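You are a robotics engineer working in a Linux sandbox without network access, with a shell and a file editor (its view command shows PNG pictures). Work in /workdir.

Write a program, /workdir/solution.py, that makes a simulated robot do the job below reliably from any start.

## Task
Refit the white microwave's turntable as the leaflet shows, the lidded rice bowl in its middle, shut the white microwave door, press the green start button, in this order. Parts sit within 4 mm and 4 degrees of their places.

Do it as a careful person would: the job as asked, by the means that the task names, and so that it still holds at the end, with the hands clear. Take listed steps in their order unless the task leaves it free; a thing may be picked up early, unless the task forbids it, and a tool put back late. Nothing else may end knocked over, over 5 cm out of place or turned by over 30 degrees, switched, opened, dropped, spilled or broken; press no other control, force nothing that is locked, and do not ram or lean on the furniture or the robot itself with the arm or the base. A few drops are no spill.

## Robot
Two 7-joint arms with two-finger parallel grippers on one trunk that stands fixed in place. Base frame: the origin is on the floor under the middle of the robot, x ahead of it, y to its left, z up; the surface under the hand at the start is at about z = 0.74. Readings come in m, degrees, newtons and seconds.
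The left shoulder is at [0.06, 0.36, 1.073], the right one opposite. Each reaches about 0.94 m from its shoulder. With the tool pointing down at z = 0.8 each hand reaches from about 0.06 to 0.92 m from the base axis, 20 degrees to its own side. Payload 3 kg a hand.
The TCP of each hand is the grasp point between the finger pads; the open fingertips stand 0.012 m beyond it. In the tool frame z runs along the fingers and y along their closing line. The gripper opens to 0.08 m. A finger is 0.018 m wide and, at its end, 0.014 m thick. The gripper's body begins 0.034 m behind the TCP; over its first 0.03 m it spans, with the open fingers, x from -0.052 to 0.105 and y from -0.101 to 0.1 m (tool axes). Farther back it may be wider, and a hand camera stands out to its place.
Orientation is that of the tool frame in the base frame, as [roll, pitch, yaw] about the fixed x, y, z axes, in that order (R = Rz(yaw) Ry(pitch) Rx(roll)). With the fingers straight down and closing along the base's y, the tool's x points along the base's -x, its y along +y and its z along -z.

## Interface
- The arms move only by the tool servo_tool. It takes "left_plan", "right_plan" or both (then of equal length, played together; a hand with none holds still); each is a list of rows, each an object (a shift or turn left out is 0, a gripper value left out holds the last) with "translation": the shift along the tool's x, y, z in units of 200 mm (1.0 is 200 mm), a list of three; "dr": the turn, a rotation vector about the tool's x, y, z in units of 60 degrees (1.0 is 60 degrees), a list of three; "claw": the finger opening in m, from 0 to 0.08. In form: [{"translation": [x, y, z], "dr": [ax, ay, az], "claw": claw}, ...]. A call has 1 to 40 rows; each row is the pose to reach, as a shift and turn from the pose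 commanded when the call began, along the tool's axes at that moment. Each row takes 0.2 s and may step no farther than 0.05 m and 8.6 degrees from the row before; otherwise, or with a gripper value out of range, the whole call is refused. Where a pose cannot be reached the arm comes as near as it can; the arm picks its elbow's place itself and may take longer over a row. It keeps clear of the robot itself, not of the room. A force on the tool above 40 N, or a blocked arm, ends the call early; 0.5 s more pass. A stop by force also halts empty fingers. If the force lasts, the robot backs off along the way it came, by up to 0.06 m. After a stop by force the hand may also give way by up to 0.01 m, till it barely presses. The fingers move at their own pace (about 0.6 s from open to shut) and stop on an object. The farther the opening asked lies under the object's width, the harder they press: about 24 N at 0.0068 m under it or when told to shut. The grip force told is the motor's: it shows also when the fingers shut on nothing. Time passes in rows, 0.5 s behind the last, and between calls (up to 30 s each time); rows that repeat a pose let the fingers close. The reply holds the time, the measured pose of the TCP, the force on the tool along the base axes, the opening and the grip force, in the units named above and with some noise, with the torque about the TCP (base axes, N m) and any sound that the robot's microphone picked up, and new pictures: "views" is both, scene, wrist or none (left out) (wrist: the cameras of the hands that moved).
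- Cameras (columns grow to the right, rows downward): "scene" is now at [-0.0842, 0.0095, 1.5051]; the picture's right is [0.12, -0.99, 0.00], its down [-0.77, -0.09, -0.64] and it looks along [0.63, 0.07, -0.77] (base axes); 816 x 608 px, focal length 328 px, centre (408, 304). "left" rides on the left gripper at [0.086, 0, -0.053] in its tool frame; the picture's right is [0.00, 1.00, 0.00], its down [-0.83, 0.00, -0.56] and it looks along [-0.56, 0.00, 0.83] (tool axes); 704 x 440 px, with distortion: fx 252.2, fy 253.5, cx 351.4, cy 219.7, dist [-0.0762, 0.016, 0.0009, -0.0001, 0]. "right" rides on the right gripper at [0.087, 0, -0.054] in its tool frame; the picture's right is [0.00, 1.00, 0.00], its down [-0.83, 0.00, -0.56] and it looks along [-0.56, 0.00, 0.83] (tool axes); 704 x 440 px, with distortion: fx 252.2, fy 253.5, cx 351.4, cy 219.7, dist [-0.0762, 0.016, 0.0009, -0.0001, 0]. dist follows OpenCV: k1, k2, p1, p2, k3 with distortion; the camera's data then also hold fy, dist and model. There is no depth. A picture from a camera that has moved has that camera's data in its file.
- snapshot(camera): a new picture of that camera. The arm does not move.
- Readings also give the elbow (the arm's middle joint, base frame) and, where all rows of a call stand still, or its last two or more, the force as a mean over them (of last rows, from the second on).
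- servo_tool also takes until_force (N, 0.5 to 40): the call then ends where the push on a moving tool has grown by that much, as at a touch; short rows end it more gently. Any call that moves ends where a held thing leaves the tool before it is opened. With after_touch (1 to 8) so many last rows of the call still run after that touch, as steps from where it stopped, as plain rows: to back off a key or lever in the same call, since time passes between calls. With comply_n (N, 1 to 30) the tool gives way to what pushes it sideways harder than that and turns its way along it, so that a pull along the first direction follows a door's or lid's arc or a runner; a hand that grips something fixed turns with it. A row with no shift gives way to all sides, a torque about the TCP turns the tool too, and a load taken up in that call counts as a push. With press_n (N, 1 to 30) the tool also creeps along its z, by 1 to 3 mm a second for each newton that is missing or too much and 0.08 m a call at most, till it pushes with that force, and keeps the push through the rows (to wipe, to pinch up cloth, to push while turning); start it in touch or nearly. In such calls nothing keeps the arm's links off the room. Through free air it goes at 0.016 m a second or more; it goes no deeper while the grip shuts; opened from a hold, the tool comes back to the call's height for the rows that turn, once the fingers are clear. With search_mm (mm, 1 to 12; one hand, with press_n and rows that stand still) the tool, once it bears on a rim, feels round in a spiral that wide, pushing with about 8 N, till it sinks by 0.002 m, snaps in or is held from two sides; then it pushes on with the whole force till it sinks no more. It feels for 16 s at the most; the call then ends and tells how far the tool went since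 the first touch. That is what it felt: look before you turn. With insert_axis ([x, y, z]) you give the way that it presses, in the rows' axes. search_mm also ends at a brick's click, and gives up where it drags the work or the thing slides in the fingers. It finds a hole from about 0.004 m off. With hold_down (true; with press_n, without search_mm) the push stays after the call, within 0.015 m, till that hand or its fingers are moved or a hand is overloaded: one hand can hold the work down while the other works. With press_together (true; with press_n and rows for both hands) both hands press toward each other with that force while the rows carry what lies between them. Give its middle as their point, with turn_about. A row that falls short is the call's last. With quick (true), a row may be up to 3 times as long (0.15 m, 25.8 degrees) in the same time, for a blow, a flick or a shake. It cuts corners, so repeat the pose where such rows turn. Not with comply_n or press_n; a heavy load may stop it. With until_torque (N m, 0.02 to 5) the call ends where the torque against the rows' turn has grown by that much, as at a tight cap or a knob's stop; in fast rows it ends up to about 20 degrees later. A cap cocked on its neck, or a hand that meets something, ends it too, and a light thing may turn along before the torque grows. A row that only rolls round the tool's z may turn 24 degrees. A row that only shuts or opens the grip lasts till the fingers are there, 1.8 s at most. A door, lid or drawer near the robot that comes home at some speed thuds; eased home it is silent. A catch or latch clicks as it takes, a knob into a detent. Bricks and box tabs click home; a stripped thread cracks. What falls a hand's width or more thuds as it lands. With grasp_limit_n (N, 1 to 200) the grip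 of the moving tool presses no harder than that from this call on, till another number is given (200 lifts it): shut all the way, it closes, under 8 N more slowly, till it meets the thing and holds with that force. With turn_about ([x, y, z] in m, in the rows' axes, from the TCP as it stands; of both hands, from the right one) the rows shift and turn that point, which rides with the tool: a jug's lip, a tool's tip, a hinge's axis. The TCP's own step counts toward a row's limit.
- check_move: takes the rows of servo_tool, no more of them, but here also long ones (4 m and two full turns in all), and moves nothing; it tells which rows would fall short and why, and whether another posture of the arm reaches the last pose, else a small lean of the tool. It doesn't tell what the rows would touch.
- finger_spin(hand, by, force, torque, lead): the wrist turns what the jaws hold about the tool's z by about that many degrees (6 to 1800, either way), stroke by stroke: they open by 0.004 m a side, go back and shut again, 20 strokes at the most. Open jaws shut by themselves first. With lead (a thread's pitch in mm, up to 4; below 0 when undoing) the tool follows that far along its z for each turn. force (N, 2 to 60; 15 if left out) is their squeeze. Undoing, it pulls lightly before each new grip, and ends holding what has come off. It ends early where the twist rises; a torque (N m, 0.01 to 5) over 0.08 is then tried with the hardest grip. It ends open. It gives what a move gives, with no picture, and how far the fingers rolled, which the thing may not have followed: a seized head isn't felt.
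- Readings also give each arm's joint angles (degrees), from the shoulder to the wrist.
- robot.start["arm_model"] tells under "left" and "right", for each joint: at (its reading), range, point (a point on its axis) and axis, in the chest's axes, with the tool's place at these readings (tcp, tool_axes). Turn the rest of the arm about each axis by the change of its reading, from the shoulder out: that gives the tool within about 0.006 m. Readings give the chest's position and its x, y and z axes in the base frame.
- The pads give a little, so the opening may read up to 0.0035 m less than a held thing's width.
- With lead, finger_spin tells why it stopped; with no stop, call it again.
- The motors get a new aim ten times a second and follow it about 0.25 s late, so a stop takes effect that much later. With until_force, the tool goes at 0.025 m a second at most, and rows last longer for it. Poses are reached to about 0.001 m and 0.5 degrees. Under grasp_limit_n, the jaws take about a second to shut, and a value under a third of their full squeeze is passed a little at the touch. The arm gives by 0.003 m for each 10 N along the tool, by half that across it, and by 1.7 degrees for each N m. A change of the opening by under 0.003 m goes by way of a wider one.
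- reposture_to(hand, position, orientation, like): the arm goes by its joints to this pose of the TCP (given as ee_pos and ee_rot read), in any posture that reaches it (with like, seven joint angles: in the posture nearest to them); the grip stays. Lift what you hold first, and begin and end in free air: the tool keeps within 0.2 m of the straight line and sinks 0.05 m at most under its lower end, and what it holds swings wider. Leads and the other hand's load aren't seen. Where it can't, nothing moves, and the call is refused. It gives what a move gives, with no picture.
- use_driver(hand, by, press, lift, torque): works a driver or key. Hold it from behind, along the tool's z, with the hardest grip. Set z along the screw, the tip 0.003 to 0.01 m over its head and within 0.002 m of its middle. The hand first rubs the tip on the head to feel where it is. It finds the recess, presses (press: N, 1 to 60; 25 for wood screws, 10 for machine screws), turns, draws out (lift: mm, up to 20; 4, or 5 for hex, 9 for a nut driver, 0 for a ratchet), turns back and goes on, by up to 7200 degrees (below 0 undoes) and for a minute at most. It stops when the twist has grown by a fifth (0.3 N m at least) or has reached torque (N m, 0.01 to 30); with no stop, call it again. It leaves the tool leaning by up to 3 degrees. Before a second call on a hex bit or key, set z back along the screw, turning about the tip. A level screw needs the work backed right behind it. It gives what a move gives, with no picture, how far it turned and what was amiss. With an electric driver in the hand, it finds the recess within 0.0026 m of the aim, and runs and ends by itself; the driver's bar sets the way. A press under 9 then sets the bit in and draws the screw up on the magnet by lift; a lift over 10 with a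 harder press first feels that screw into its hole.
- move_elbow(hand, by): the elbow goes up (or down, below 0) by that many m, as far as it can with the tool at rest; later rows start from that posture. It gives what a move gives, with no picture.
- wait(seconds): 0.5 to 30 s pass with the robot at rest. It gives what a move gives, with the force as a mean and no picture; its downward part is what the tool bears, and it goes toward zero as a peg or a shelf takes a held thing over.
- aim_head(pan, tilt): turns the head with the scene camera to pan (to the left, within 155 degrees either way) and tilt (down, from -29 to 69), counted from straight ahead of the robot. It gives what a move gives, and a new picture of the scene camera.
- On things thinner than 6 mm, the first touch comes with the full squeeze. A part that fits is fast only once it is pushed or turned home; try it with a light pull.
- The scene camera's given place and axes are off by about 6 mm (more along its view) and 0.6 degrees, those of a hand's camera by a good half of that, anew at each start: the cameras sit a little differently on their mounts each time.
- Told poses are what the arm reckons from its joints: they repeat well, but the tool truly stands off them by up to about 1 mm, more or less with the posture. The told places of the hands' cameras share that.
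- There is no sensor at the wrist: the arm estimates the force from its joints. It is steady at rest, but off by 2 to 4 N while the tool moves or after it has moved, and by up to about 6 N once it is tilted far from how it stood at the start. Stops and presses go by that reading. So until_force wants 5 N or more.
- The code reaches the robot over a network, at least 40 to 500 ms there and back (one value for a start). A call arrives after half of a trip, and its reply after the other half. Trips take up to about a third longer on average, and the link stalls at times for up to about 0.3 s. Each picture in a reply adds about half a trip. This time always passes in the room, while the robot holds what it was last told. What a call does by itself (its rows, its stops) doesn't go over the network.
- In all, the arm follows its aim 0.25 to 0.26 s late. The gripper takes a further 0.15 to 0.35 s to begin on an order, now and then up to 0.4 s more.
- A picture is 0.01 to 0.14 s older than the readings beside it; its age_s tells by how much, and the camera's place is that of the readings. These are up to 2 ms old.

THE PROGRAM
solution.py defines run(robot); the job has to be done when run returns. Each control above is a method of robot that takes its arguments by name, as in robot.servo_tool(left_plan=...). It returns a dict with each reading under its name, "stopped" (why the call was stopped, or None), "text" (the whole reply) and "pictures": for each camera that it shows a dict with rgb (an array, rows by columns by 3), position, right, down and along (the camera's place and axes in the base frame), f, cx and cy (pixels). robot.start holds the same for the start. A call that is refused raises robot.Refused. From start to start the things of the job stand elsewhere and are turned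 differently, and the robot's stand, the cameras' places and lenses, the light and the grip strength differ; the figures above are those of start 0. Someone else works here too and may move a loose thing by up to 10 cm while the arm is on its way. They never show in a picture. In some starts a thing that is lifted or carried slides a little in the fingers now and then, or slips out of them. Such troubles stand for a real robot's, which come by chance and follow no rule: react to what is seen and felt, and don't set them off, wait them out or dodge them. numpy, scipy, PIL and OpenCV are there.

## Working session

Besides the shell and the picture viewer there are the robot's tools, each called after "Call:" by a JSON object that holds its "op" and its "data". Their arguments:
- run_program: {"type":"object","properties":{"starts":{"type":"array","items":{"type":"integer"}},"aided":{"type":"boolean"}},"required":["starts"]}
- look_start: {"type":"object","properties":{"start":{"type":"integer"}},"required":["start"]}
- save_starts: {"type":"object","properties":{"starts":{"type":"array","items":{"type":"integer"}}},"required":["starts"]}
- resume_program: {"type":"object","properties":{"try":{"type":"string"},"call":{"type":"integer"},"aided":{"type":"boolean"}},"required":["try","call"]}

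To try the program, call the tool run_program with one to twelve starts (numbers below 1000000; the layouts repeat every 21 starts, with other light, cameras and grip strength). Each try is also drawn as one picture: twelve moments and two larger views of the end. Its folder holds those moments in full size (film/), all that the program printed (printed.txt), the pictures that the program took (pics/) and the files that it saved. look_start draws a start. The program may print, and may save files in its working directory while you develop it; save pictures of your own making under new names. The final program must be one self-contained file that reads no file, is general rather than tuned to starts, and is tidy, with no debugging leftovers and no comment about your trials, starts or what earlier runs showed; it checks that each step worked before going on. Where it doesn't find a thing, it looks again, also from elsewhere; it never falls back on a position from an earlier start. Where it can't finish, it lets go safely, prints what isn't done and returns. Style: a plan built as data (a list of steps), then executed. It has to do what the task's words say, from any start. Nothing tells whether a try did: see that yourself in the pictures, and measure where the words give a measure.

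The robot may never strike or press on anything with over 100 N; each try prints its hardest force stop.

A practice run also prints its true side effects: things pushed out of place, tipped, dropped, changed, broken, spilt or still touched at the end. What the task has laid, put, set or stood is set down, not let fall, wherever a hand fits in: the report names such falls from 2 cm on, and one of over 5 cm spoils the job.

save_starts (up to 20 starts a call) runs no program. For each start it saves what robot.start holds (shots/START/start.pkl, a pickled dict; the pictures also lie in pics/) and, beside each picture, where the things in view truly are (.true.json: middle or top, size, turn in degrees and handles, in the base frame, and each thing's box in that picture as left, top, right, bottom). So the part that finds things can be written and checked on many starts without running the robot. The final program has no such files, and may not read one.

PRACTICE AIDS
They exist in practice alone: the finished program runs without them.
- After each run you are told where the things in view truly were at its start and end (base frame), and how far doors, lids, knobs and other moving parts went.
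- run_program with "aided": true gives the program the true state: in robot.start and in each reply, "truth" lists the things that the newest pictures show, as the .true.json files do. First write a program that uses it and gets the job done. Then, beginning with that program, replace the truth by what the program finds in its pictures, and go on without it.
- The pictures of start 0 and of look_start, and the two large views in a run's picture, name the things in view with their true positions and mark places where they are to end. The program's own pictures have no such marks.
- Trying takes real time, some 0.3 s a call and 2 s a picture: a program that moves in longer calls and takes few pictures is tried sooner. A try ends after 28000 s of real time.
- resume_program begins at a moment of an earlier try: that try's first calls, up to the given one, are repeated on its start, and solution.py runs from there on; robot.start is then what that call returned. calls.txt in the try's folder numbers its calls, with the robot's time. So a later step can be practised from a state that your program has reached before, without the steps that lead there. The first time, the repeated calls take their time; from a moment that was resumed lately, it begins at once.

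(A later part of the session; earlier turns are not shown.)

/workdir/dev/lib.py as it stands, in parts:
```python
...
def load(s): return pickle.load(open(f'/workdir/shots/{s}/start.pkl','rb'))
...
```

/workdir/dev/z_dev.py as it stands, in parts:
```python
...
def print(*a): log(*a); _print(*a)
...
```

```bash
cd /workdir/dev && cat f_transfer.py g_parts.py
```

```text
# ---------------------------------------------------------------- choosing how to carry a part

def pinch(point, yaw, dip, roll=0):
    """Tool pose that has the lowest corner of the pads at a point."""
    pose = tool(point, yaw, dip, roll)
    return pose * Pose((.009 * np.sign(pose.R[2, 0]), 0, -.012))


def penalty(room, enough):
    return 4 * max(0, 1 - room / enough) ** 2 if room > 0 else np.inf


def inside(place):
    return place.p[0] > FRONT and abs(place.p[1]) < .15 and place.p[2] > .77


DRAGS = sorted((np.array([x, y, 0]) for x in np.arange(-.1, .03, .02) for y in np.arange(-.06, .07, .02)),
               key=np.linalg.norm)
STAGING_SPOTS = list(product(np.arange(-.34, -.17, .04), np.arange(-.28, .09, .04), [COUNTER]))


@dataclass(eq=False)
class Grip:
    pose: Pose          # of the tool, in the part's frame
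    width: float
    cost: float = 0
    enters: bool = True

    @property
    def opening(self):
        return self.width + .014


@dataclass
class Trip:
    cost: float = np.inf
    grip: Grip = None
    drag: np.ndarray = None     # shift along the counter before the part is lifted
    goal: Pose = None           # where the part ends
    arm: Arm = None

    def __lt__(self, other):
        return self.cost < other.cost


class Planner:
    """Finds an arm, a grip and a free way that bring a part to its seat, or else to a handier spot."""

    part = None
    grips = ()
    drags = DRAGS
    hands = ("right", "left")
    carry_height = .803
    hover = .016            # how far over its seat it arrives
    hop = .016              # how far it is lifted to be set right within the cavity
    fair_cost = np.inf      # above this, a stop on the counter for a new grip is considered

    def __init__(self, cell):
        self.cell = cell
        self.around = cell.obstacles(PARTS[:PARTS.index(self.part) + 1])
        self.place = cell.places[self.part]
        self.within = inside(self.place)
        if self.within:
            self.hover, self.carry_height, self.drags = self.hop, self.part.seat + self.hop, DRAGS[:1]

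    # -- the stretches of a trip, as tool poses

    def approach(self, grip, place):
        grasp = place * grip.pose
        slant = grasp.R[:, 2] * -.035 + UP * (0 if inside(place) else .02)
        return [grasp + slant, grasp + slant * .3, grasp]

    def lift(self, grip, place, drag):
        grasp = place * grip.pose
        return [grasp + UP * .003, grasp + (drag + UP * .003), grasp + (drag + UP * (self.carry_height - place.p[2]))]

    def descent(self, grip, goal):
        back = PANEL - .015 - self.part.radius if inside(goal) and not self.within else 0
        return [goal * grip.pose + (back, 0, self.carry_height - goal.p[2]), goal * grip.pose + UP * self.hover]

    def way(self, trip, place):
        return (self.approach(trip.grip, place) + self.lift(trip.grip, place, trip.drag)
                + self.descent(trip.grip, trip.goal) + self.approach(trip.grip, trip.goal)[::-1])

    # -- what they cost

    def crowding(self, way, grip, loaded):
        """A cost for how near hand and part come to other things."""
        way, small = dense(way, .012), finger_balls(grip.opening)
        if loaded:
            small = np.concatenate([finger_balls(grip.width), placed(self.part.balls, grip.pose.inverse())])
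        cost = penalty(self.around.gap_along(HAND_BALLS, way) - .002, .012)
        return cost if cost == np.inf else cost + penalty(self.around.gap_along(small, way), .005)

    def fetching(self, grip, place, drags):
        """Cost of taking the part up from a place, and the drag that frees it."""
        faces_robot = (place * grip.pose).R[0, 2] < -.3
        cost = np.inf if faces_robot else self.crowding(self.approach(grip, place), grip, False)
        best, best_drag = np.inf, None
        for drag in drags:
            extra = 10 * np.linalg.norm(drag)
            if cost + extra < cost + best:
                extra += self.crowding(self.lift(grip, place, drag), grip, True) / 2
                best, best_drag = (extra, drag) if extra < best else (best, best_drag)
        return grip.cost + cost + best, best_drag

    def yaw_cost(self, yaw):
        return abs(yaw) / 400

    def seatings(self, grip):
        """Yields (cost, seat) for the ways that the part, so held, goes in."""
        for yaw in range(-180, 180, 10):
            seat = level((0, 0, self.part.seat), yaw)
            cost = self.yaw_cost(yaw) if (seat * grip.pose).R[0, 2] > .3 else np.inf
            for way, loaded in ((self.approach(grip, seat), False), (self.descent(grip, seat), True)):
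                cost += cost < np.inf and self.crowding(way, grip, loaded)
            if cost < np.inf:
                yield cost, seat

    # -- the search

    def direct_trips(self, place, seatings, drags):
        trips = []
        for grip, seats in seatings.items():
            fetch, drag = self.fetching(grip, place, drags)
            trips += [Trip(fetch + cost, grip, drag, seat) for cost, seat in seats if fetch < np.inf]
        return sorted(trips)

    def handy_spots(self, seatings):
        """Free spots on the counter from which the part can go straight to its seat, with the cost of that."""
        spots = [level(point, yaw) for point, yaw in product(STAGING_SPOTS, (-40, -20, 0, 20) if self.part.marks else [0])]
        onward = [(self.direct_trips(spot, seatings, DRAGS[:1]), spot) for spot in spots
                  if self.around.gap_along(self.part.balls + (0, 0, .01, .01), [spot]) > 0]
        onward = sorted((entry for entry in onward if entry[0]), key=lambda entry: entry[0][0])
        spots = [(self.cheapest(trips[:4], spot).cost, spot) for trips, spot in onward[:16]]
        return sorted(spots, key=lambda entry: entry[0])[:5]

    def staged_trips(self, place, spots):
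        fetches = sorted(((*self.fetching(grip, place, self.drags), grip) for grip in self.grips),
                         key=lambda fetch: fetch[0])
        trips = []
        for (fetch, drag, grip), (onward, spot), third in product(fetches[:8], spots, (0, 120, 240)):
            goal = level(spot.p, spot.yaw + third)
            cost = fetch + self.fetching(grip, goal, DRAGS[:1])[0] + abs(wrap(goal.yaw - place.yaw)) / 90
            trips.append(Trip(onward + cost, grip, drag, goal))
        return sorted(trips)

    def cheapest(self, trips, place):
        """Gives the trips an arm; returns the best one."""
        best = Trip()
        for trip, (rank, name) in product(trips[:40], enumerate(self.hands)):
            if (cost := trip.cost + rank) < best.cost:
                arm, grip = getattr(self.cell, name), trip.grip
                crossing = [self.lift(grip, place, trip.drag)[-1], self.descent(grip, trip.goal)[0]]
                cost += self.crowding(crossing, grip, True) / 2
                cost += cost < best.cost and penalty(arm.plan(self.way(trip, place), self.around)[0], .018)
                best = min(best, Trip(cost, grip, trip.drag, trip.goal, arm))
        return best

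    def choose(self):
        place = self.cell.places[self.part]
        seatings = {grip: seats for grip in self.grips
                    if (grip.enters or self.within) and (seats := list(self.seatings(grip)))}
        best = self.cheapest(self.direct_trips(place, seatings, self.drags), place)
        if best.cost > self.fair_cost:
            staged = self.cheapest(self.staged_trips(place, self.handy_spots(seatings)), place)
            best = staged if staged.cost + 3 < best.cost else best
        if best.arm is None:
            raise Trouble(f"there is no free way to fetch the {self.part.name}")
        return best


# ---------------------------------------------------------------- handling the parts

class Transfer(Planner):
    """Takes a part up, carries it and sets it down."""

    arm = grip = None
    press = .002        # how far under its place the part is aimed

    def run(self, trip):
        self.arm, self.grip = trip.arm, trip.grip
        self.fetch(trip)
        self.arm.move(*self.descent(self.held, trip.goal)[:-1], stride=.02, degrees=4)
        if inside(trip.goal):
            self.seat(trip.goal)
        else:
            self.lower(trip.goal)
        self.release()

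    @property
    def held(self):
        """The grip as it has turned out."""
        return Grip(self.arm.hold.inverse(), self.grip.width)

    def confirm(self, place):
        """Looks at the part from close by and gives its exact place."""
        seen, score = refine(self.arm.look(), self.part, [place], .01, (.003, .003, 0, 0, 0, 2))
        log('confirm', seen.p - place.p, round(float(score), 2), err(self.cell, self.part, seen))
        if score < .6 * self.part.least_score:
            raise Trouble(f"the {self.part.name} is no longer where it was")
        return seen

    def fetch(self, trip):
        arm = self.arm
        arm.other.park()
        arm.go(*self.way(trip, self.place), without=[self.part])
        self.take(self.confirm(self.place), trip.drag)
        self.check_load(arm.look())

    def take(self, place, drag):
        arm, grip = self.arm, self.grip
        arm.grip(grip.opening)
        arm.move(self.approach(grip, place)[1], stride=.015)
        place = self.confirm(place)
        if arm.touch(place * grip.pose):
            raise Trouble(f"the fingers met something on their way to the {self.part.name}")
        arm.grip(0)
        self.pick_up(arm.pose.inverse() * place)
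        arm.move(*self.lift(self.held, place, drag), stride=.015)

    def pick_up(self, hold):
        if not -.005 < self.arm.opening - self.grip.width < .007:
            raise Trouble(f"the fingers missed the {self.part.name}")
        self.arm.load, self.arm.hold = self.part, hold
        del self.cell.places[self.part]

    def put_down(self):
        self.cell.places[self.part], self.arm.load = self.arm.pose * self.arm.hold, None

    def slips(self, pose):
        """Poses that the held part may have turned to."""
        about = self.arm.pose
        return [pose.turned(about.R[:, 1], degrees, about.p) for degrees in range(-9, 10, 3)]

    def check_load(self, view):
        """Sees how the part sits in the fingers."""
        arm, part = self.arm, self.part
        seen, score = refine(view, part, self.slips(arm.pose * arm.hold), .01, (.002, .002, .002, 2, 2, 3))
        log('load', seen.p - (arm.pose * arm.hold).p, 'tilt', round(seen.tilt, 1), round(float(score), 2), err(self.cell, part, seen))
        if arm.opening < self.grip.width - .005 or score < .6 * part.least_score:
            raise Trouble(f"the {part.name} has slipped")
        arm.hold = arm.pose.inverse() * seen

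    def bring(self, goal):
        """The tool pose that shifts the held part to a place and turns it to that place's yaw."""
        held = self.arm.pose * self.arm.hold
        return self.arm.pose.turned(UP, goal.yaw - held.yaw, held.p) + (goal.p - held.p)

    def seat(self, goal):
        self.arm.move(self.bring(goal + UP * self.hover), stride=.02)
        self.check_load(self.arm.look())
        self.lower(goal)

    def lower(self, goal):
        """Lets the part down till it bears; returns how far above the goal it then is."""
        self.arm.move(self.bring(goal + UP * self.hover), stride=.015)
        self.arm.touch(self.bring(goal + UP * -self.press), stride=.0015)
        return (self.arm.pose * self.arm.hold).p[2] - goal.p[2]

    def release(self):
        arm, grip = self.arm, self.held
        arm.grip(grip.width + .006)
        self.put_down()
        arm.move(*self.approach(grip, self.cell.places[self.part])[1::-1], stride=.008)


def coupler_grips():
    """Across two lobe tips for the way in; steep ones, also on a lobe or in a notch, for tight spots."""
    for side in range(0, 360, 60):
        sign = 1 if side % 120 else -1
        tips, lobe, notch = sign * .0072 * heading(side), sign * -.017 * heading(side), sign * -.0046 * heading(side)
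        for dip in (40, 44):
            yield Grip(pinch(tips + UP * .002, side, dip), .0337)
        for (point, yaw, width), skew, dip, roll, height in product(
                ((tips, side, .0337), (lobe, side, .0086), (notch, side + 90, .03)),
                (0, -12, 12), (58, 70, 83), (0, 180), (.002, .005)):
            corner = point + UP * height - heading(yaw) * .008 * (dip - 45) / 45
            yield Grip(pinch(corner, yaw + skew, dip, roll), width, abs(skew) / 12 + 300 * height, False)


class CouplerTransfer(Transfer):
    part, grips, fair_cost = COUPLER, list(coupler_grips()), 8

    def yaw_cost(self, yaw):
        """The lobes are to lie between the plate's studs, and the plate comes in a little turned."""
        return (wrap(yaw - self.cell.places[PLATE].yaw - 25, 120) / 10) ** 2 + abs(yaw) / 400

    def seat(self, goal):
        arm = self.arm
        arm.move(goal * self.held.pose + (-.038, 0, .017))
        view = arm.look()
        self.check_load(view)
        goal = goal + spot_shaft(view)
        log('goal', goal.p)
        log('height', self.lower(goal))
        self.check_load(arm.look())


def ring_grips():
    for at, side, dip in product(range(0, 360, 10), (-90, 90), (42, 50)):
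        if abs(wrap(at, 120)) > 15:
            yield Grip(pinch(.0835 * heading(at) + UP * .002, at + side, dip), .006, 2)


class RingTransfer(Transfer):
    part, grips, press, hop, fair_cost = RING, list(ring_grips()), .0003, .003, 16

    def yaw_cost(self, yaw):
        """One wheel is to stand at the back, where the plate comes down first."""
        return (wrap(yaw, 120) / 10) ** 2 + abs(yaw) / 400


class PlateTransfer(Transfer):
    """The plate is taken by its rim, one finger over and one under it, and pivots in that grip."""

    part, hands, drags, carry_height = PLATE, ("right",), DRAGS[:1], .915
    grips = [Grip(tool(heading(yaw) * -.1035 + UP * .004, yaw, -5, 90), .008) for yaw in range(-180, 180, 4)]

    # Stations of the hand: distance from the plate's axis, height over its underside, dip.
    COME = ((.135, .05, 30), (.12, .032, 30), (.085, .032, 30))
    RAISE = ((.085, .045, 20), (.085, .058, 10), (.085, .07, 0))
    LAY = ((.094, .0615, 0), (.097, .0527, 0), (.0977, .049, 5), (.099, .0438, 11),
           (.1007, .0342, 20), (.1017, .0278, 26), (.1025, .0212, 31), (.1032, .0105, 37))
    SLIP_UNDER = ((.16, .03, 35), (.135, .0168, 35), (.101, .0168, 35))
    ROUND_PANEL = ((-.22, -.42), (-.29, -.36), (-.325, -.28), (-.33, -.17), (-.285, -.08), (-.22, -.03))

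    @staticmethod
    def stations(grip, place, stations):
        yaw = (place * grip.pose).heading
        return [tool(place.p - heading(yaw) * out + UP * up, yaw, dip, 90) for out, up, dip in stations]

    def approach(self, grip, place):
        return self.stations(grip, place, self.SLIP_UNDER if inside(place) else self.COME)

    def lift(self, grip, place, drag):
        raised = self.stations(grip, place, self.RAISE)[-1]
        return [raised] if self.within else [raised, raised + UP * (self.carry_height - raised.p[2])]

    def descent(self, grip, goal):
        """Round the panel, with the wrist kept between the two arms' bases, and into the cavity."""
        way, between = [], self.cell.base.apply((.1, .05, 0))
        for x, y in self.ROUND_PANEL:
            yaw = bearing((x, y, 0) - between)
            way.append(tool((x, y, self.carry_height) - .1 * heading(yaw), yaw, 0, 90))
        over = self.stations(grip, goal, self.LAY)[0] + (-.014, 0, 0)
        return [*way, over + (-.11, -.008, .05)] * (not self.within) + [over + UP * .008, over]

    def seatings(self, grip):
        """The hand points straight in, and the studs are to come between the coupler's lobes."""
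        yaw = -grip.pose.heading
        if abs(skew := wrap(yaw - self.cell.places[COUPLER].yaw, 120)) < 20:
            yield (skew / 10) ** 2, level((0, 0, PLATE.seat), yaw)

    def slips(self, pose):
        about = self.arm.pose
        return [pose.turned(about.R[:, 0], pitch, about.p).turned(about.R[:, 2], roll, about.p)
                for pitch, roll in product(range(-14, 15, 2), range(-6, 7, 2))]

    def take(self, place, drag):
        arm, grip = self.arm, self.grip
        _, near, under = self.approach(grip, place)
        arm.grip(.02 if self.within else .08)
        arm.move(near, stride=.015)
        if arm.touch(under):
            raise Trouble("the fingers met something on their way to the glass turntable")
        arm.grip(0, 16 if self.within else 200)
        self.pick_up(grip.pose.inverse())
        arm.move(*self.stations(grip, place, self.LAY[-2::-1] if self.within else self.RAISE), stride=.005, degrees=2)
        arm.move(self.lift(grip, place, drag)[-1], stride=.01)

    def shift(self, goal, rise=0):
        """Slides the plate, which rests on its far side, to a place."""
        arm = self.arm
        arm.move(arm.pose + (*(goal.p - (arm.pose * arm.hold).p)[:2], rise), stride=.002)
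        self.check_load(arm.look())

    def seat(self, goal):
        """The plate lands short, where it cannot squeeze the ring out, and slides on over the coupler till it drops."""
        arm = self.arm
        arm.grip(0, 16)
        self.check_load(arm.look())
        reach = arm.pose.R @ arm.hold.p
        short = goal + (-.014, 0, 0)
        slid = heading(bearing(reach)) * np.linalg.norm(reach) - heading(arm.pose.heading) * .1035
        arm.move(*self.stations(self.grip, short + -slid, self.LAY), stride=.003, degrees=2)
        arm.hold = arm.pose.inverse() * (short + UP * .006)
        self.check_load(arm.look())
        for beyond in ((3, 0, 0), (3, 3, 0), (3, -3, 0), (-1, -4, 0), (-1, 4, 0)):
            self.shift(goal + np.array(beyond) / 1000)
            plate = arm.pose * arm.hold
            if plate.p[2] - .095 * plate.R[0, 2] < PLATE.seat + .003:
                break
        self.shift(goal, .002)
        self.shift(goal, -.002)

    def release(self):
        """The upper finger lifts off, and the lower one is drawn out from under the rim."""
        arm = self.arm
        upward = arm.pose.R[:, 1] * np.sign(arm.pose.R[2, 1])
        widths = np.array([.004, .008, .008])
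        arm.servo([arm.pose + upward * width / 2 for width in widths], arm.opening + widths)
        self.put_down()
        arm.move(arm.pose + (-.035, 0, 0), arm.pose + (-.06, 0, .013), stride=.003)


def bowl_grips():
    """On the wall, from the side, leaning out as the wall does."""
    for yaw, side in product(range(-90, 91, 15), (-1, 1)):
        point = .0565 * heading(yaw + 90 * side) + UP * .049
        yield Grip(tool(point, yaw, 32).turned(heading(yaw), -18 * side, point), .005)


class BowlTransfer(Transfer):
    part, grips, carry_height, hover, hop = BOWL, list(bowl_grips()), .816, .006, .004

    def approach(self, grip, place):
        """Over the rim with a low wrist, then down."""
        grasp = place * grip.pose
        above = grasp.turned(grasp.R[:, 1], 14, grasp.p) + UP * .02
        return [above + -.04 * heading(grasp.heading), above, grasp]

    def descent(self, grip, goal):
        """It sinks as soon as it is past the plate's rim."""
        front, over = super().descent(grip, goal)
        if self.within or not inside(goal):
            return [front, over]
        return [front, front + (over.p[0] - front.p[0] - .06, 0, 0), over]


def knob_grip(lid, yaw, dip):
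    """Tool pose on the lid's knob, with the camera hanging down."""
    return tool(lid.apply(UP * .028), yaw, dip, 180) * Pose((-.005, 0, -.008))


class LidTransfer(Transfer):
    """The hand has to be steep at the counter and low under the roof, so the knob pivots in a light grip."""

    part, carry_height, hover, hop = LID, .76, .005, .008
    grips = [Grip(knob_grip(Pose((0, 0, 0)), yaw, dip), .0184) for yaw in range(-90, 91, 15) for dip in (47, 22)]

    def hinged(self, grip, place, share):
        """Tool pose with the lid's near edge on the bowl's rim, and this share of the pivoting still to come."""
        yaw, left = (place * grip.pose).heading, share * (grip.pose.dip - 22)
        edge = place.p - .058 * heading(yaw) + UP * .0056
        return knob_grip(place.turned(heading(yaw - 90), 1.3 * left, edge), yaw, 22 - .3 * left)

    def approach(self, grip, place):
        """In the cavity the camera has to hop over the plate's rim."""
        grasp = self.hinged(grip, place, 0) if inside(place) else place * grip.pose
        steps = ((.04, .014), (.008, .009)) if inside(place) else ((.03, .06), (.012, .025))
        return [grasp + (UP * up - heading(grasp.heading) * back) for back, up in steps] + [grasp]

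    def fetching(self, grip, place, drags):
        return super().fetching(grip, place, drags) if inside(place) == (grip.pose.dip < 30) else (np.inf, None)

    def descent(self, grip, goal):
        over = self.hinged(grip, goal, 1) + UP * self.hover
        way = [Pose((-.27, self.place.p[1], .84), (self.place * grip.pose).R)]
        way += [tool((x, over.p[1], .906), over.heading, dip, 180) for x, dip in ((-.26, 47), (-.14, 35), (-.07, 22))]
        return [*way * (not self.within), over, over]

    def seat(self, goal):
        arm, grip = self.arm, self.held
        self.check_load(arm.look())
        arm.grip(0, 3)
        arm.move(*[self.hinged(grip, goal, share) for share in (1, .75, .5, .25, 0)], stride=.002, degrees=1)
        arm.hold = arm.pose.inverse() * goal
        self.check_load(arm.look())
```

```bash
cd /workdir/dev && cat z_dev.py mk.sh l.sh p.sh c.sh x1.py x_main.py rep.py lib.py t1.py t5.py t6.py v.py
```

```text
import pickle, time, traceback, base64, sys
np.set_printoptions(precision=4, suppress=True, linewidth=200)
META = []; TRUTH = {}; NCALL = [0]; VERBOSE = [True]
_call, _look = Cell.call, Arm.look
LOG = open('log.txt', 'w', buffering=1); _print = print
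def log(*a): _print(*a, file=LOG)
def print(*a): log(*a); _print(*a)
def call(self, control, **kw):
    NCALL[0] += 1
    try:
        rep = _call(self, control, **kw)
    except Trouble as t:
        log('  #%d REFUSED' % NCALL[0], t); raise
    for t in rep.get('truth') or []: TRUTH[t['name']] = dict(t, call=NCALL[0])
    h = kw.get('hand') or ('left' if 'left_plan' in kw else 'right' if 'right_plan' in kw else None)
    if h:
        a = getattr(self, h); P = a.pose; z = P.R[:, 2]
        extra = {k: v for k, v in rep.items() if not k.startswith(('left', 'right', 'chest', 'head', 'stopped in', 'stops so')) and k not in ('t', 'text', 'pictures', 'truth', 'taken') and v}
        log('  #%d %s %s t%.0f' % (NCALL[0], h[0], control[:4], rep['t']), P.p, 'h%.0f d%.0f' % (np.degrees(np.arctan2(z[1], z[0])), P.dip),
              'F', a.read('wrist_force').round(1), 'o%.4f g%.0f' % (a.opening, a.read('grip_force')), 'q', a.posture.round().astype(int).tolist(),
              ('off %.0f' % np.abs(a.posture - kw['like']).max()) if 'like' in kw else '', extra or '')
    return rep
def look(self):
    v = _look(self); c = self.cell
    META.append(dict(call=NCALL[0], hand=self.name, camera=(v.camera.p, v.camera.R), base=(c.base.p, c.base.R), tool=(self.pose.p, self.pose.R), opening=self.opening,
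                     by=[sys._getframe(k).f_code.co_name for k in (1, 2)], load=self.load and self.load.name, hold=self.load and (self.hold.p, self.hold.R),
                     truth={k: t for k, t in TRUTH.items() if t['call'] == NCALL[0]}))
    pickle.dump(META, open('meta.pkl', 'wb'))
    return v
Cell.call, Arm.look = call, look
NAMES = {COUPLER: ('drive coupler', .006), RING: ('roller ring', .007), PLATE: ('small glass turntable', .004), BOWL: ('bowl of lemon rice', .0275), LID: ('splatter lid', .018)}
def true_pose(cell, part):
    n, h = NAMES[part]; t = TRUTH[n]; yaw = t['yaw'] + 90
    off = {COUPLER: .004, RING: .0052}.get(part, 0)
    return cell.base * level(np.array(t['centre']) - UP * h - off * heading(yaw), yaw)
def save_state(cell, tag):
    pr = lambda P: P and (P.p, P.R)
    st = dict(call=NCALL[0], readings={k: v for k, v in cell.readings.items() if k not in ('pictures', 'text', 'truth')}, base=pr(cell.base), truth=TRUTH,
              places={p.name: pr(P) for p, P in cell.places.items()}, arms=[(pr(a.mount_error), a.load and a.load.name, pr(a.hold)) for a in cell.arms])
    pickle.dump(st, open('state_%s.pkl' % tag, 'wb')); log('STATE', tag, 'call', NCALL[0], 't', cell.readings['t'])
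def make_cell(robot):
    for t in robot.start.get('truth') or []: TRUTH[t['name']] = dict(t, call=0)
    if not STATE: return Cell(robot)
    st = pickle.loads(base64.b64decode(STATE)); TRUTH.update(st['truth']); NCALL[0] = st['call']
    class R: start = st['readings']
    cell = Cell(R); cell.robot = robot; cell.stand_at(Pose(*st['base'])); by = {p.name: p for p in PARTS}
    cell.places = {by[n]: Pose(*P) for n, P in st['places'].items()}
    for a, (m, l, h) in zip(cell.arms, st['arms']): a.mount_error, a.load, a.hold = Pose(*m), by.get(l), h and Pose(*h)
    return cell
def err(cell, part, P):
    t = TRUTH.get(NAMES[part][0])
    if not t: return ''
    T = true_pose(cell, part)
    return 'ERR %s %.0f true %s yaw %.0f tilt %s%s' % (((P.p - T.p) * 1e3).round(1), wrap(P.yaw - T.yaw, 120), T.p.round(3), T.yaw, t['tilt'], '' if t['call'] == NCALL[0] else ' (old)')
def frame_err(cell):
    return TRUTH and ((cell.base.apply(np.array(TRUTH['white microwave door']['pivot']) * (1, 1, 0) + (.161, -.168, 0)) * 1e3).round(1), round(cell.base.yaw, 2))
def begin(robot):
    cell = make_cell(robot)
    if not STATE:
        withdraw_hands(cell)
        for a in cell.arms: calibrate_camera(a)
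        find_microwave(cell)
        log('frame', frame_err(cell))
        save_state(cell, 'begin')
    return cell
def show(cell,a,tag,parts=None):
    v=a.look()
    for p in parts or (PLATE,):
        t=TRUTH[NAMES[p][0]]; c=cell.base.apply(t['centre']); d=turn(UP,-a.pose.heading)@(c-a.pose.p)
        if t['call']==NCALL[0]: log(tag,p.name[-5:],c.round(4),'yaw',t['yaw']+90,'tilt',t['tilt'],t['foot_top_z'],'rel',(d*1e3).round(1),'o %.4f'%a.opening,'F',a.read('wrist_force').round(1),'T',a.read('wrist_torque').round(2))
    return v
def pin(cell): cell.stand_at(Pose(-(np.array(TRUTH['white microwave door']['pivot'])*(1,1,0)+(.161,-.168,0))))
#!/bin/bash
# mk.sh experiment.py [state.pkl]
cd /workdir/dev; cat [a-h]_*.py z_dev.py $1 > ../solution.py
if [ -n "$2" ]; then echo "STATE='$(base64 -w0 ../runs/$2)'" >> ../solution.py; else echo "STATE=None" >> ../solution.py; fi
cd /tmp; python3 -c "exec(open(\"/workdir/solution.py\").read())"
#!/bin/bash
# l.sh [n-th last run] : log without call lines
d=$(ls -d /workdir/runs/*/ | tail -${1:-1} | head -1); echo $d; grep -v '^  #' $d/log.txt
#!/bin/bash
/workdir/dev/l.sh $1 | cut -c1-190 | awk '/^ +ring /{print prev, $0; prev=""; next}{if(prev)print prev; prev=$0}END{print prev}' | sed 's/  */ /g; s/ T \[[^]]*\]//'
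#!/bin/bash
# c.sh from to [n-th last run] : call lines
d=$(ls -d /workdir/runs/*/ | tail -${3:-1} | head -1); [ -d /workdir/runs/$3 -a -n "$3" ] && d=/workdir/runs/$3
grep '^  #' $d/log.txt | awk -v a=$1 -v b=$2 '{n=substr($1,2)+0; if(n>=a&&n<=b)print}' | sed 's/q \[[^]]*\]//; s/  */ /g' | cut -c1-${W:-150}
def inspect(cell,parts):
    a=cell.right; a.other.park(); a.grip(.08); a.go(INSPECTION); v=a.look()
    for part in parts:
        P,sc=spot(v,part,np.array([0,0,part.seat]),(.02,.02)); log('inside',part.name,P.p,round(P.yaw),'%.2f'%sc,err(cell,part,P)); cell.places[part]=P
def do(cell,cls):
    part=cls.part
    for k in range(3):
        find(cell,part)
        t=cls(cell); t.run(t.choose())
        if inside(cell.places[part]): break
    save_state(cell,cls.part.name.split()[-1])
def run(robot):
    cell=begin(robot)
    LID.least_score=.05
    do(cell,LidTransfer)
    a=cell.right; a.other.park(); a.go(INSPECTION+(-.04,0,.01)); a.look()
def do(cell,cls):
    for k in range(3):
        find(cell,cls.part)
        t=cls(cell); trip=t.choose(); t.run(trip)
        if trip.goal.p[0]>FRONT: break
    a=trip.arm; a.grip(.08); a.go(INSPECTION); v=a.look()
    P,sc=spot(v,cls.part,np.array([0,0,cls.part.seat]),(.02,.02)); print(P.p,P.yaw,sc,err(cell,cls.part,P))
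    save_state(cell,cls.part.name.split()[-1])
def run(robot):
    cell=begin(robot)
    if not STATE: do(cell,CouplerTransfer)
    do(cell,RingTransfer)
#!/usr/bin/env python3
"""stdin: blocks '@@ file' / old / '==>' / new"""
import sys,re
for block in re.split(r'^@@ ',sys.stdin.read(),flags=re.M)[1:]:
    f,rest=block.split('\n',1); old,new=re.split(r'^==>\n',rest,flags=re.M); old,new=old[:-1],new[:-1]
    f='/workdir/dev/'+f.strip(); s=open(f).read()
    if s.count(old)!=1: print('FAILED',s.count(old),f,old[:70]); continue
    open(f,'w').write(s.replace(old,new) if new else s.replace(old+'\n','') if old+'\n' in s else s.replace(old,''))
import sys,os,json,glob,pickle,re
from PIL import Image
D='/workdir/dev/'
exec(''.join(open(f).read() for f in sorted(glob.glob(D+'[a-h]_*.py'))))
np.set_printoptions(precision=4,suppress=True,linewidth=200)
def load(s): return pickle.load(open(f'/workdir/shots/{s}/start.pkl','rb'))
def truth(s):
    o={}
    for f in glob.glob(f'/workdir/shots/{s%21}/pics/*.true.json'):
        for t in json.load(open(f))['things']: o[t['name']]=t
    return o
def shaft(s): return np.array(truth(s)['white microwave door']['pivot'])*[1,1,0]+[.161,-.168,0]
def pic(f):
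    f=f.replace('.png',''); d=json.load(open(f+'.json')); d['rgb']=np.array(Image.open(f+'.png').convert('RGB')); return d
def campose(d): return Pose.from_axes(d['position'],[d['right'],d['down'],d['along']])
def toolpose(st,h): return Pose(st[h+'_ee_pos'],Rotation.from_euler('xyz',st[h+'_ee_rot'],degrees=True).as_matrix())
def draw(view,items,zoom=3,pad=25,gamma=.8,size=None):
    pts=[view.project(p.apply(o)).mean(1) for o,p in items]
    H,W=view.rgb.shape[:2]
    lo=np.clip(pts[0].min(0)-pad,0,[W-20,H-20]).astype(int); hi=np.clip(pts[0].max(0)+pad,lo+20,[W,H]).astype(int)
    if size: zoom=min(size[0]/(hi-lo)[0],size[1]/(hi-lo)[1])
    im=view.rgb[lo[1]:hi[1],lo[0]:hi[0]]; im=(255*np.clip(im/np.percentile(im,99.8),0,1)**gamma).astype(np.uint8)
    im=cv2.resize(im,None,fx=zoom,fy=zoom,interpolation=cv2.INTER_CUBIC)
    for P,c in zip(pts,[(255,0,0),(0,255,0),(0,0,255),(255,0,255),(0,255,255),(255,255,0)]*3):
        for u in (P-lo+.5)*zoom-.5:
            if np.abs(u).max()<5000: cv2.circle(im,(int(round(u[0])),int(round(u[1]))),1,c,-1)
    return im
def ortho(view,o,a,b,na,nb,res):
    P=np.array(o)+np.arange(na)[None,:,None]*res*np.array(a)+np.arange(nb)[:,None,None]*res*np.array(b)
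    return cv2.remap(view.rgb,view.project(P),None,cv2.INTER_CUBIC).clip(0,255).astype(np.uint8)
def sheet(ims,cols,out='/tmp/a.png',labels=None):
    h=max(i.shape[0] for i in ims); w=max(i.shape[1] for i in ims)
    S=np.zeros((h*-(-len(ims)//cols),w*cols,3),np.uint8)
    for k,i in enumerate(ims):
        S[k//cols*h:k//cols*h+i.shape[0],k%cols*w:k%cols*w+i.shape[1]]=i
        if labels: cv2.putText(S,str(labels[k]),(k%cols*w+3,k//cols*h+13),0,.45,(255,255,0),1)
    Image.fromarray(S).save(out)
def views(run):
    run=glob.glob('/workdir/runs/'+run)[0]; M=pickle.load(open(run+'/meta.pkl','rb'))
    fs=[f for f in sorted(glob.glob(run+'/pics/*.png'),key=lambda f:int(os.path.basename(f).split('_')[0])) if not os.path.basename(f).startswith('000')][-len(M):]
    out=[]
    for m,f in zip(M,fs):
        assert m['hand'] in f
        d=pic(f); v=View(d,Pose(*m['camera']),scr(Pose(*m['tool']),m['opening'])); v.m=m; v.tool=Pose(*m['tool']); v.base=Pose(*m['base']); v.told=campose(d); v.call=m['call']; v.d=d; v.start=int(run.split('start')[-1].split('_')[0]); out.append(v)
    return out
NAMES={COUPLER:('drive coupler',.006),RING:('roller ring',.007),PLATE:('small glass turntable',.004),BOWL:('bowl of lemon rice',.0275),LID:('splatter lid',.018)}
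def recal(run):
    """views in the true room frame, mounts fitted anew"""
    V=views(run); E={}
    for v in V:
        h=v.m['hand']; T=v.base.inverse()*v.tool; v.camera=T.inverse()*v.told
        if h not in E:
            sp=(.012,.001); E[h]=search(v,pad_outline(v.m['opening']),Pose([0,0,0]),grid(x=sp,y=sp,z=sp),(.003,.003,.004,.4,.4,.4),blur=2.0,tries=2)[0].inverse()
        v.base=Pose(-shaft(v.start)); v.tool=v.base*T; v.camera=v.tool*E[h]*v.camera; v.screens=scr(v.tool,v.m['opening'])
    return V
def true_pose(v,part):
    n,h=NAMES[part]; t=v.m['truth'].get(n)
    if t is None: return None
    yaw=t['yaw']+90; off={COUPLER:.004,RING:.0052}.get(part,0)
    return v.base*level(np.array(t['centre'])-UP*h-off*heading(yaw),yaw)
def cached():
    out=[]
    for r,L in pickle.load(open('/tmp/A.pkl','rb')).items():
        for d,p,R,m,tp,tR,s in L:
            v=View(d,Pose(p,R),scr(Pose(tp,tR),m['opening'])); v.m=m; v.tool=Pose(tp,tR); v.start=s; v.base=Pose(-shaft(s)); v.call=m['call']; out.append(v)
    return out
def offline(s):
    class R: start=load(s%21)
    c=Cell(R); c.stand_at(Pose(-shaft(s))); T=truth(s)
    class V: m={'truth':T}; base=c.base
    for p in PARTS:
        P=true_pose(V,p)
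        if P: c.places[p]=P
    for a in c.arms:
        c.readings[a.name+'_joint angles']=PARKED
    return c
def hd(P):
    z=P.R[:,2]; return 'h%.0f d%.0f'%(np.degrees(np.arctan2(z[1],z[0])),np.degrees(np.arcsin(-z[2])))
def worst(ob,balls,way):
    way=dense(way,.012); B=carried(balls,np.array([k.p for k in way]),np.array([k.R for k in way]))
    g=ob.gap(B[:,:,None]); i,j=np.unravel_index(g.argmin(),g.shape); return '%.1fmm ball %s at %s'%(g.min()*1e3,balls[j].round(3),B[i,j,:3].round(3))
def armlimit(arm,way,ob):
    room,q=arm.plan(way,ob)
    if q is None: return 'no plan'
    Q=q[None]; g=(9,); sl=(99,)
    for k,P in enumerate(dense(way)):
        Q,_=arm.chain.approach(Q,P,3); L=arm.chain.links(Q)[0]; G=ob.gap(L[:,None]); S=np.minimum(Q[0]-arm.chain.low,arm.chain.high-Q[0])
        if G.min()<g[0]: g=(round(float(G.min()),3),int(G.argmin()),L[G.argmin(),:3].round(2),k)
        if S.min()<sl[0]: sl=(round(float(S.min()),1),'j%d'%(S.argmin()+1),k,Q[0].round())
    return room.round(3),g,sl,len(dense(way))
def scr(T,o): return Obstacles(np.concatenate([FURNITURE,OPEN_DOOR]),np.empty((0,4)),placed(finger_balls(o+.01)+(0,0,0,.002),T))
def deaths(arm,way,ob,n=6):
    Q=arm.chain.postures(way[-1]); W=dense(way[::-1]); out=[]
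    for k,P in enumerate(W):
        if not len(Q): break
        Q,m=arm.chain.approach(Q,P,2); L=arm.chain.links(Q); G=ob.gap(L[:,:,None]); S=np.minimum(Q-arm.chain.low,arm.chain.high-Q)
        dead=(G.min(1)<0)|(S.min(1)<-1)|(m>.01)
        for i in np.where(dead)[0]: out.append('   %d/%d %s q%s %s'%(k,len(W),P.p.round(2),Q[i].round().astype(int).tolist(),'link %d %s'%(G[i].argmin(),L[i,G[i].argmin(),:3].round(2)) if G[i].min()<0 else 'j%d'%(S[i].argmin()+1) if S[i].min()<-1 else 'miss'))
        Q=Q[~dead]
    print(arm.name,'alive',len(Q),'of',len(Q)+len(out)); print('\n'.join(out[-n:]))
from lib import *
import time
cls=eval(sys.argv[1])
for s in (eval(sys.argv[2]) if len(sys.argv)>2 else range(21)):
    c=offline(s); t0=time.time()
    if cls.part not in c.places: print(s,'no truth'); continue
    py=c.places[PLATE].yaw
    for p in PARTS[:PARTS.index(cls.part)]: c.places[p]=level((0,0,p.seat),round(py+25,-1) if p is COUPLER else 0)
    for k in range(3):
        t=cls(c); P=c.places[t.part]
        try:
            T=t.choose(); way=t.way(T,P); print(s if k==0 else '   ',P.p[:2].round(3),round(P.yaw),T.arm.name,'pick',hd(way[2]),'under' if way[2].R[2,0]<0 else '','w',T.grip.width,'drag',T.drag[:2].round(2),'to',T.goal.p[:2].round(2),round(T.goal.yaw),hd(way[-3]),'cost %.1f'%T.cost,[round(float(T.arm.plan(l,t.around)[0]),3) for l in [way]],'gap %.1f %.1f'%(1e3*t.around.gap_along(HAND_BALLS,way[:3]),1e3*t.around.gap_along(HAND_BALLS,dense(way[-5:]))),'%.0fs'%(time.time()-t0))
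        except Trouble as e: print(s,P.p[:2],round(P.yaw),'NONE'); break
        if T.goal.p[0]>FRONT: break
        c.places[t.part]=T.goal
from lib import *
cls=eval(sys.argv[1])
for s in eval(sys.argv[2]):
    c=offline(s)
    for p in PARTS[:PARTS.index(cls.part)]: c.places[p]=level((0,0,p.seat))
    t=cls(c); P=t.place; print(s,P.p)
    F=sorted(((*t.fetching(g,P,t.drags),g) for g in t.grips),key=lambda f:f[0])
    for cost,drag,g in F[:8]:
        if cost<np.inf:
            w=t.approach(g,P)+t.lift(g,P,drag); print('  fetch %.1f'%cost,drag,hd(P*g.pose),'under' if (P*g.pose).R[2,0]<0 else '',[round(float(a.plan(w,t.around)[0]),3) for a in c.arms])
    if len(sys.argv)>3:
        g=[g for g in t.grips if g.enters and abs(g.pose.heading)<1][0]
        print('  seats',[(round(S.yaw),round(float(k),1),[round(1e3*float(a.plan(t.descent(g,S),t.around)[0])) for a in c.arms]) for k,S in t.seatings(g)])
from lib import *
cls=eval(sys.argv[1])
for s in eval(sys.argv[2]):
    c=offline(s); py=c.places[PLATE].yaw
    for p in PARTS[:PARTS.index(cls.part)]: c.places[p]=level((0,0,p.seat),round(py+25,-1) if p is COUPLER else 0)
    t=cls(c); P=t.place; print(s,P.p,shaft(s))
    seatings = {g: seats for g in t.grips if g.enters and (seats := list(t.seatings(g)))}
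    T=t.direct_trips(P,seatings,t.drags); out=[]
    for k,trip in enumerate(T[:40]):
        g=trip.grip; x=t.crowding([t.lift(g,P,trip.drag)[-1],t.descent(g,trip.goal)[0]],g,True); W=t.way(trip,P)
        out.append('%d:%.0f>%.0f c%.0f x%.0f %s'%(k,W[2].heading,W[-3].heading,trip.cost,x,[round(1e3*float(a.plan(W,t.around)[0])) for a in c.arms if a.name in t.hands]))
    print(len(T),'; '.join(out))
    if len(sys.argv)>3:
        for a in c.arms:
            if a.name in t.hands: deaths(a,t.way(T[int(sys.argv[3])],P),t.around,4)
from lib import *
V={v.call:v for v in views(sys.argv[1]+'*')}
ks=[int(k) for k in sys.argv[2].split(',')]; ks=[list(V)[k] if k<0 else k for k in ks]
ims=[]
for k in ks:
    v=V[k]; items=[(p.outline(v,true_pose(v,p)),true_pose(v,p)) for p in PARTS if true_pose(v,p)] if len(sys.argv)>3 else []
    ims.append(draw(v,items or [(circle(.001,0),Pose([0,0,0]))],zoom=1,pad=5000))
sheet(ims,2,labels=ks)
```

```bash
cd /workdir && ls runs/035_start3 runs/035_start3/film | head -50; python3 -c "
import json,glob
for f in glob.glob('shots/3/pics/*.true.json')[:3]:
    for t in json.load(open(f))['things']:
        if 'door' in t['name'] or 'button' in t['name']: print(t)
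    print()
" | cut -c1-700
```

```text
runs/035_start3:
calls.txt
film
film.png
log.txt
meta.pkl
pics
printed.txt
solution.py
state_lid.pkl

runs/035_start3/film:
00_250s.png
01_266s.png
02_281s.png
03_296s.png
04_312s.png
05_330s.png
06_348s.png
07_370s.png
08_390s.png
09_411s.png
10_436s.png
11_450s.png
{'name': 'white microwave door', 'centre': [0.452, 0.265, 0.89], 'handles': [[0.315, 0.314, 0.89]], 'moves': 'turns', 'axis': [0.0, 0.0, -1.0], 'pivot': [0.62, 0.278, 0.88], 'now': 90.0, 'shut_open': [0.0, 90.0], 'box': [207, 196, 310, 416]}
{'name': 'green start button', 'centre': [0.616, -0.135, 0.812], 'handles': [[0.612, -0.135, 0.812]], 'moves': 'slides', 'axis': [1.0, 0.0, 0.0], 'now': -0.0, 'shut_open': [0.0, 0.003], 'box': [464, 273, 479, 281]}
{'name': 'red stop button', 'centre': [0.616, -0.091, 0.812], 'handles': [[0.612, -0.091, 0.812]], 'moves': 'slides', 'axis': [1.0, 0.0, 0.0], 'now': -0.0, 'shut_open': [0.0, 0.003], 'box': [445, 273, 460, 281]}

{'name': 'white microwave door', 'centre': [0.452, 0.265, 0.89], 'handles': [[0.315, 0.314, 0.89]], 'moves': 'turns', 'axis': [0.0, 0.0, -1.0], 'pivot': [0.62, 0.278, 0.88], 'now': 90.0, 'shut_open': [0.0, 90.0], 'box': [635, 79, 706, 204]}
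{'name': 'green start button', 'centre': [0.616, -0.135, 0.812], 'handles': [[0.612, -0.135, 0.812]], 'moves': 'slides', 'axis': [1.0, 0.0, 0.0], 'now': -0.0, 'shut_open': [0.0, 0.003], 'box': [402, 177, 429, 187]}
{'name': 'red stop button', 'centre': [0.616, -0.091, 0.812], 'handles': [[0.612, -0.091, 0.812]], 'moves': 'slides', 'axis': [1.0, 0.0, 0.0], 'now': -0.0, 'shut_open': [0.0, 0.003], 'box': [434, 177, 461, 187]}

{'name': 'white microwave door', 'centre': [0.452, 0.265, 0.89], 'handles': [[0.315, 0.314, 0.89]], 'moves': 'turns', 'axis': [0.0, 0.0, -1.0], 'pivot': [0.62, 0.278, 0.88], 'now': 90.0, 'shut_open': [0.0, 90.0], 'box': [320, -11, 429, 254]}
{'name': 'green start button', 'centre': [0.616, -0.135, 0.812], 'handles': [[0.612, -0.135, 0.812]], 'moves': 'slides', 'axis': [1.0, 0.0, 0.0], 'now': -0.0, 'shut_open': [0.0, 0.003], 'box': [31, 135, 69, 144]}
{'name': 'red stop button', 'centre': [0.616, -0.091, 0.812], 'handles': [[0.612, -0.091, 0.812]], 'moves': 'slides', 'axis': [1.0, 0.0, 0.0], 'now': -0.0, 'shut_open': [0.0, 0.003], 'box': [64, 135, 100, 144]}
```

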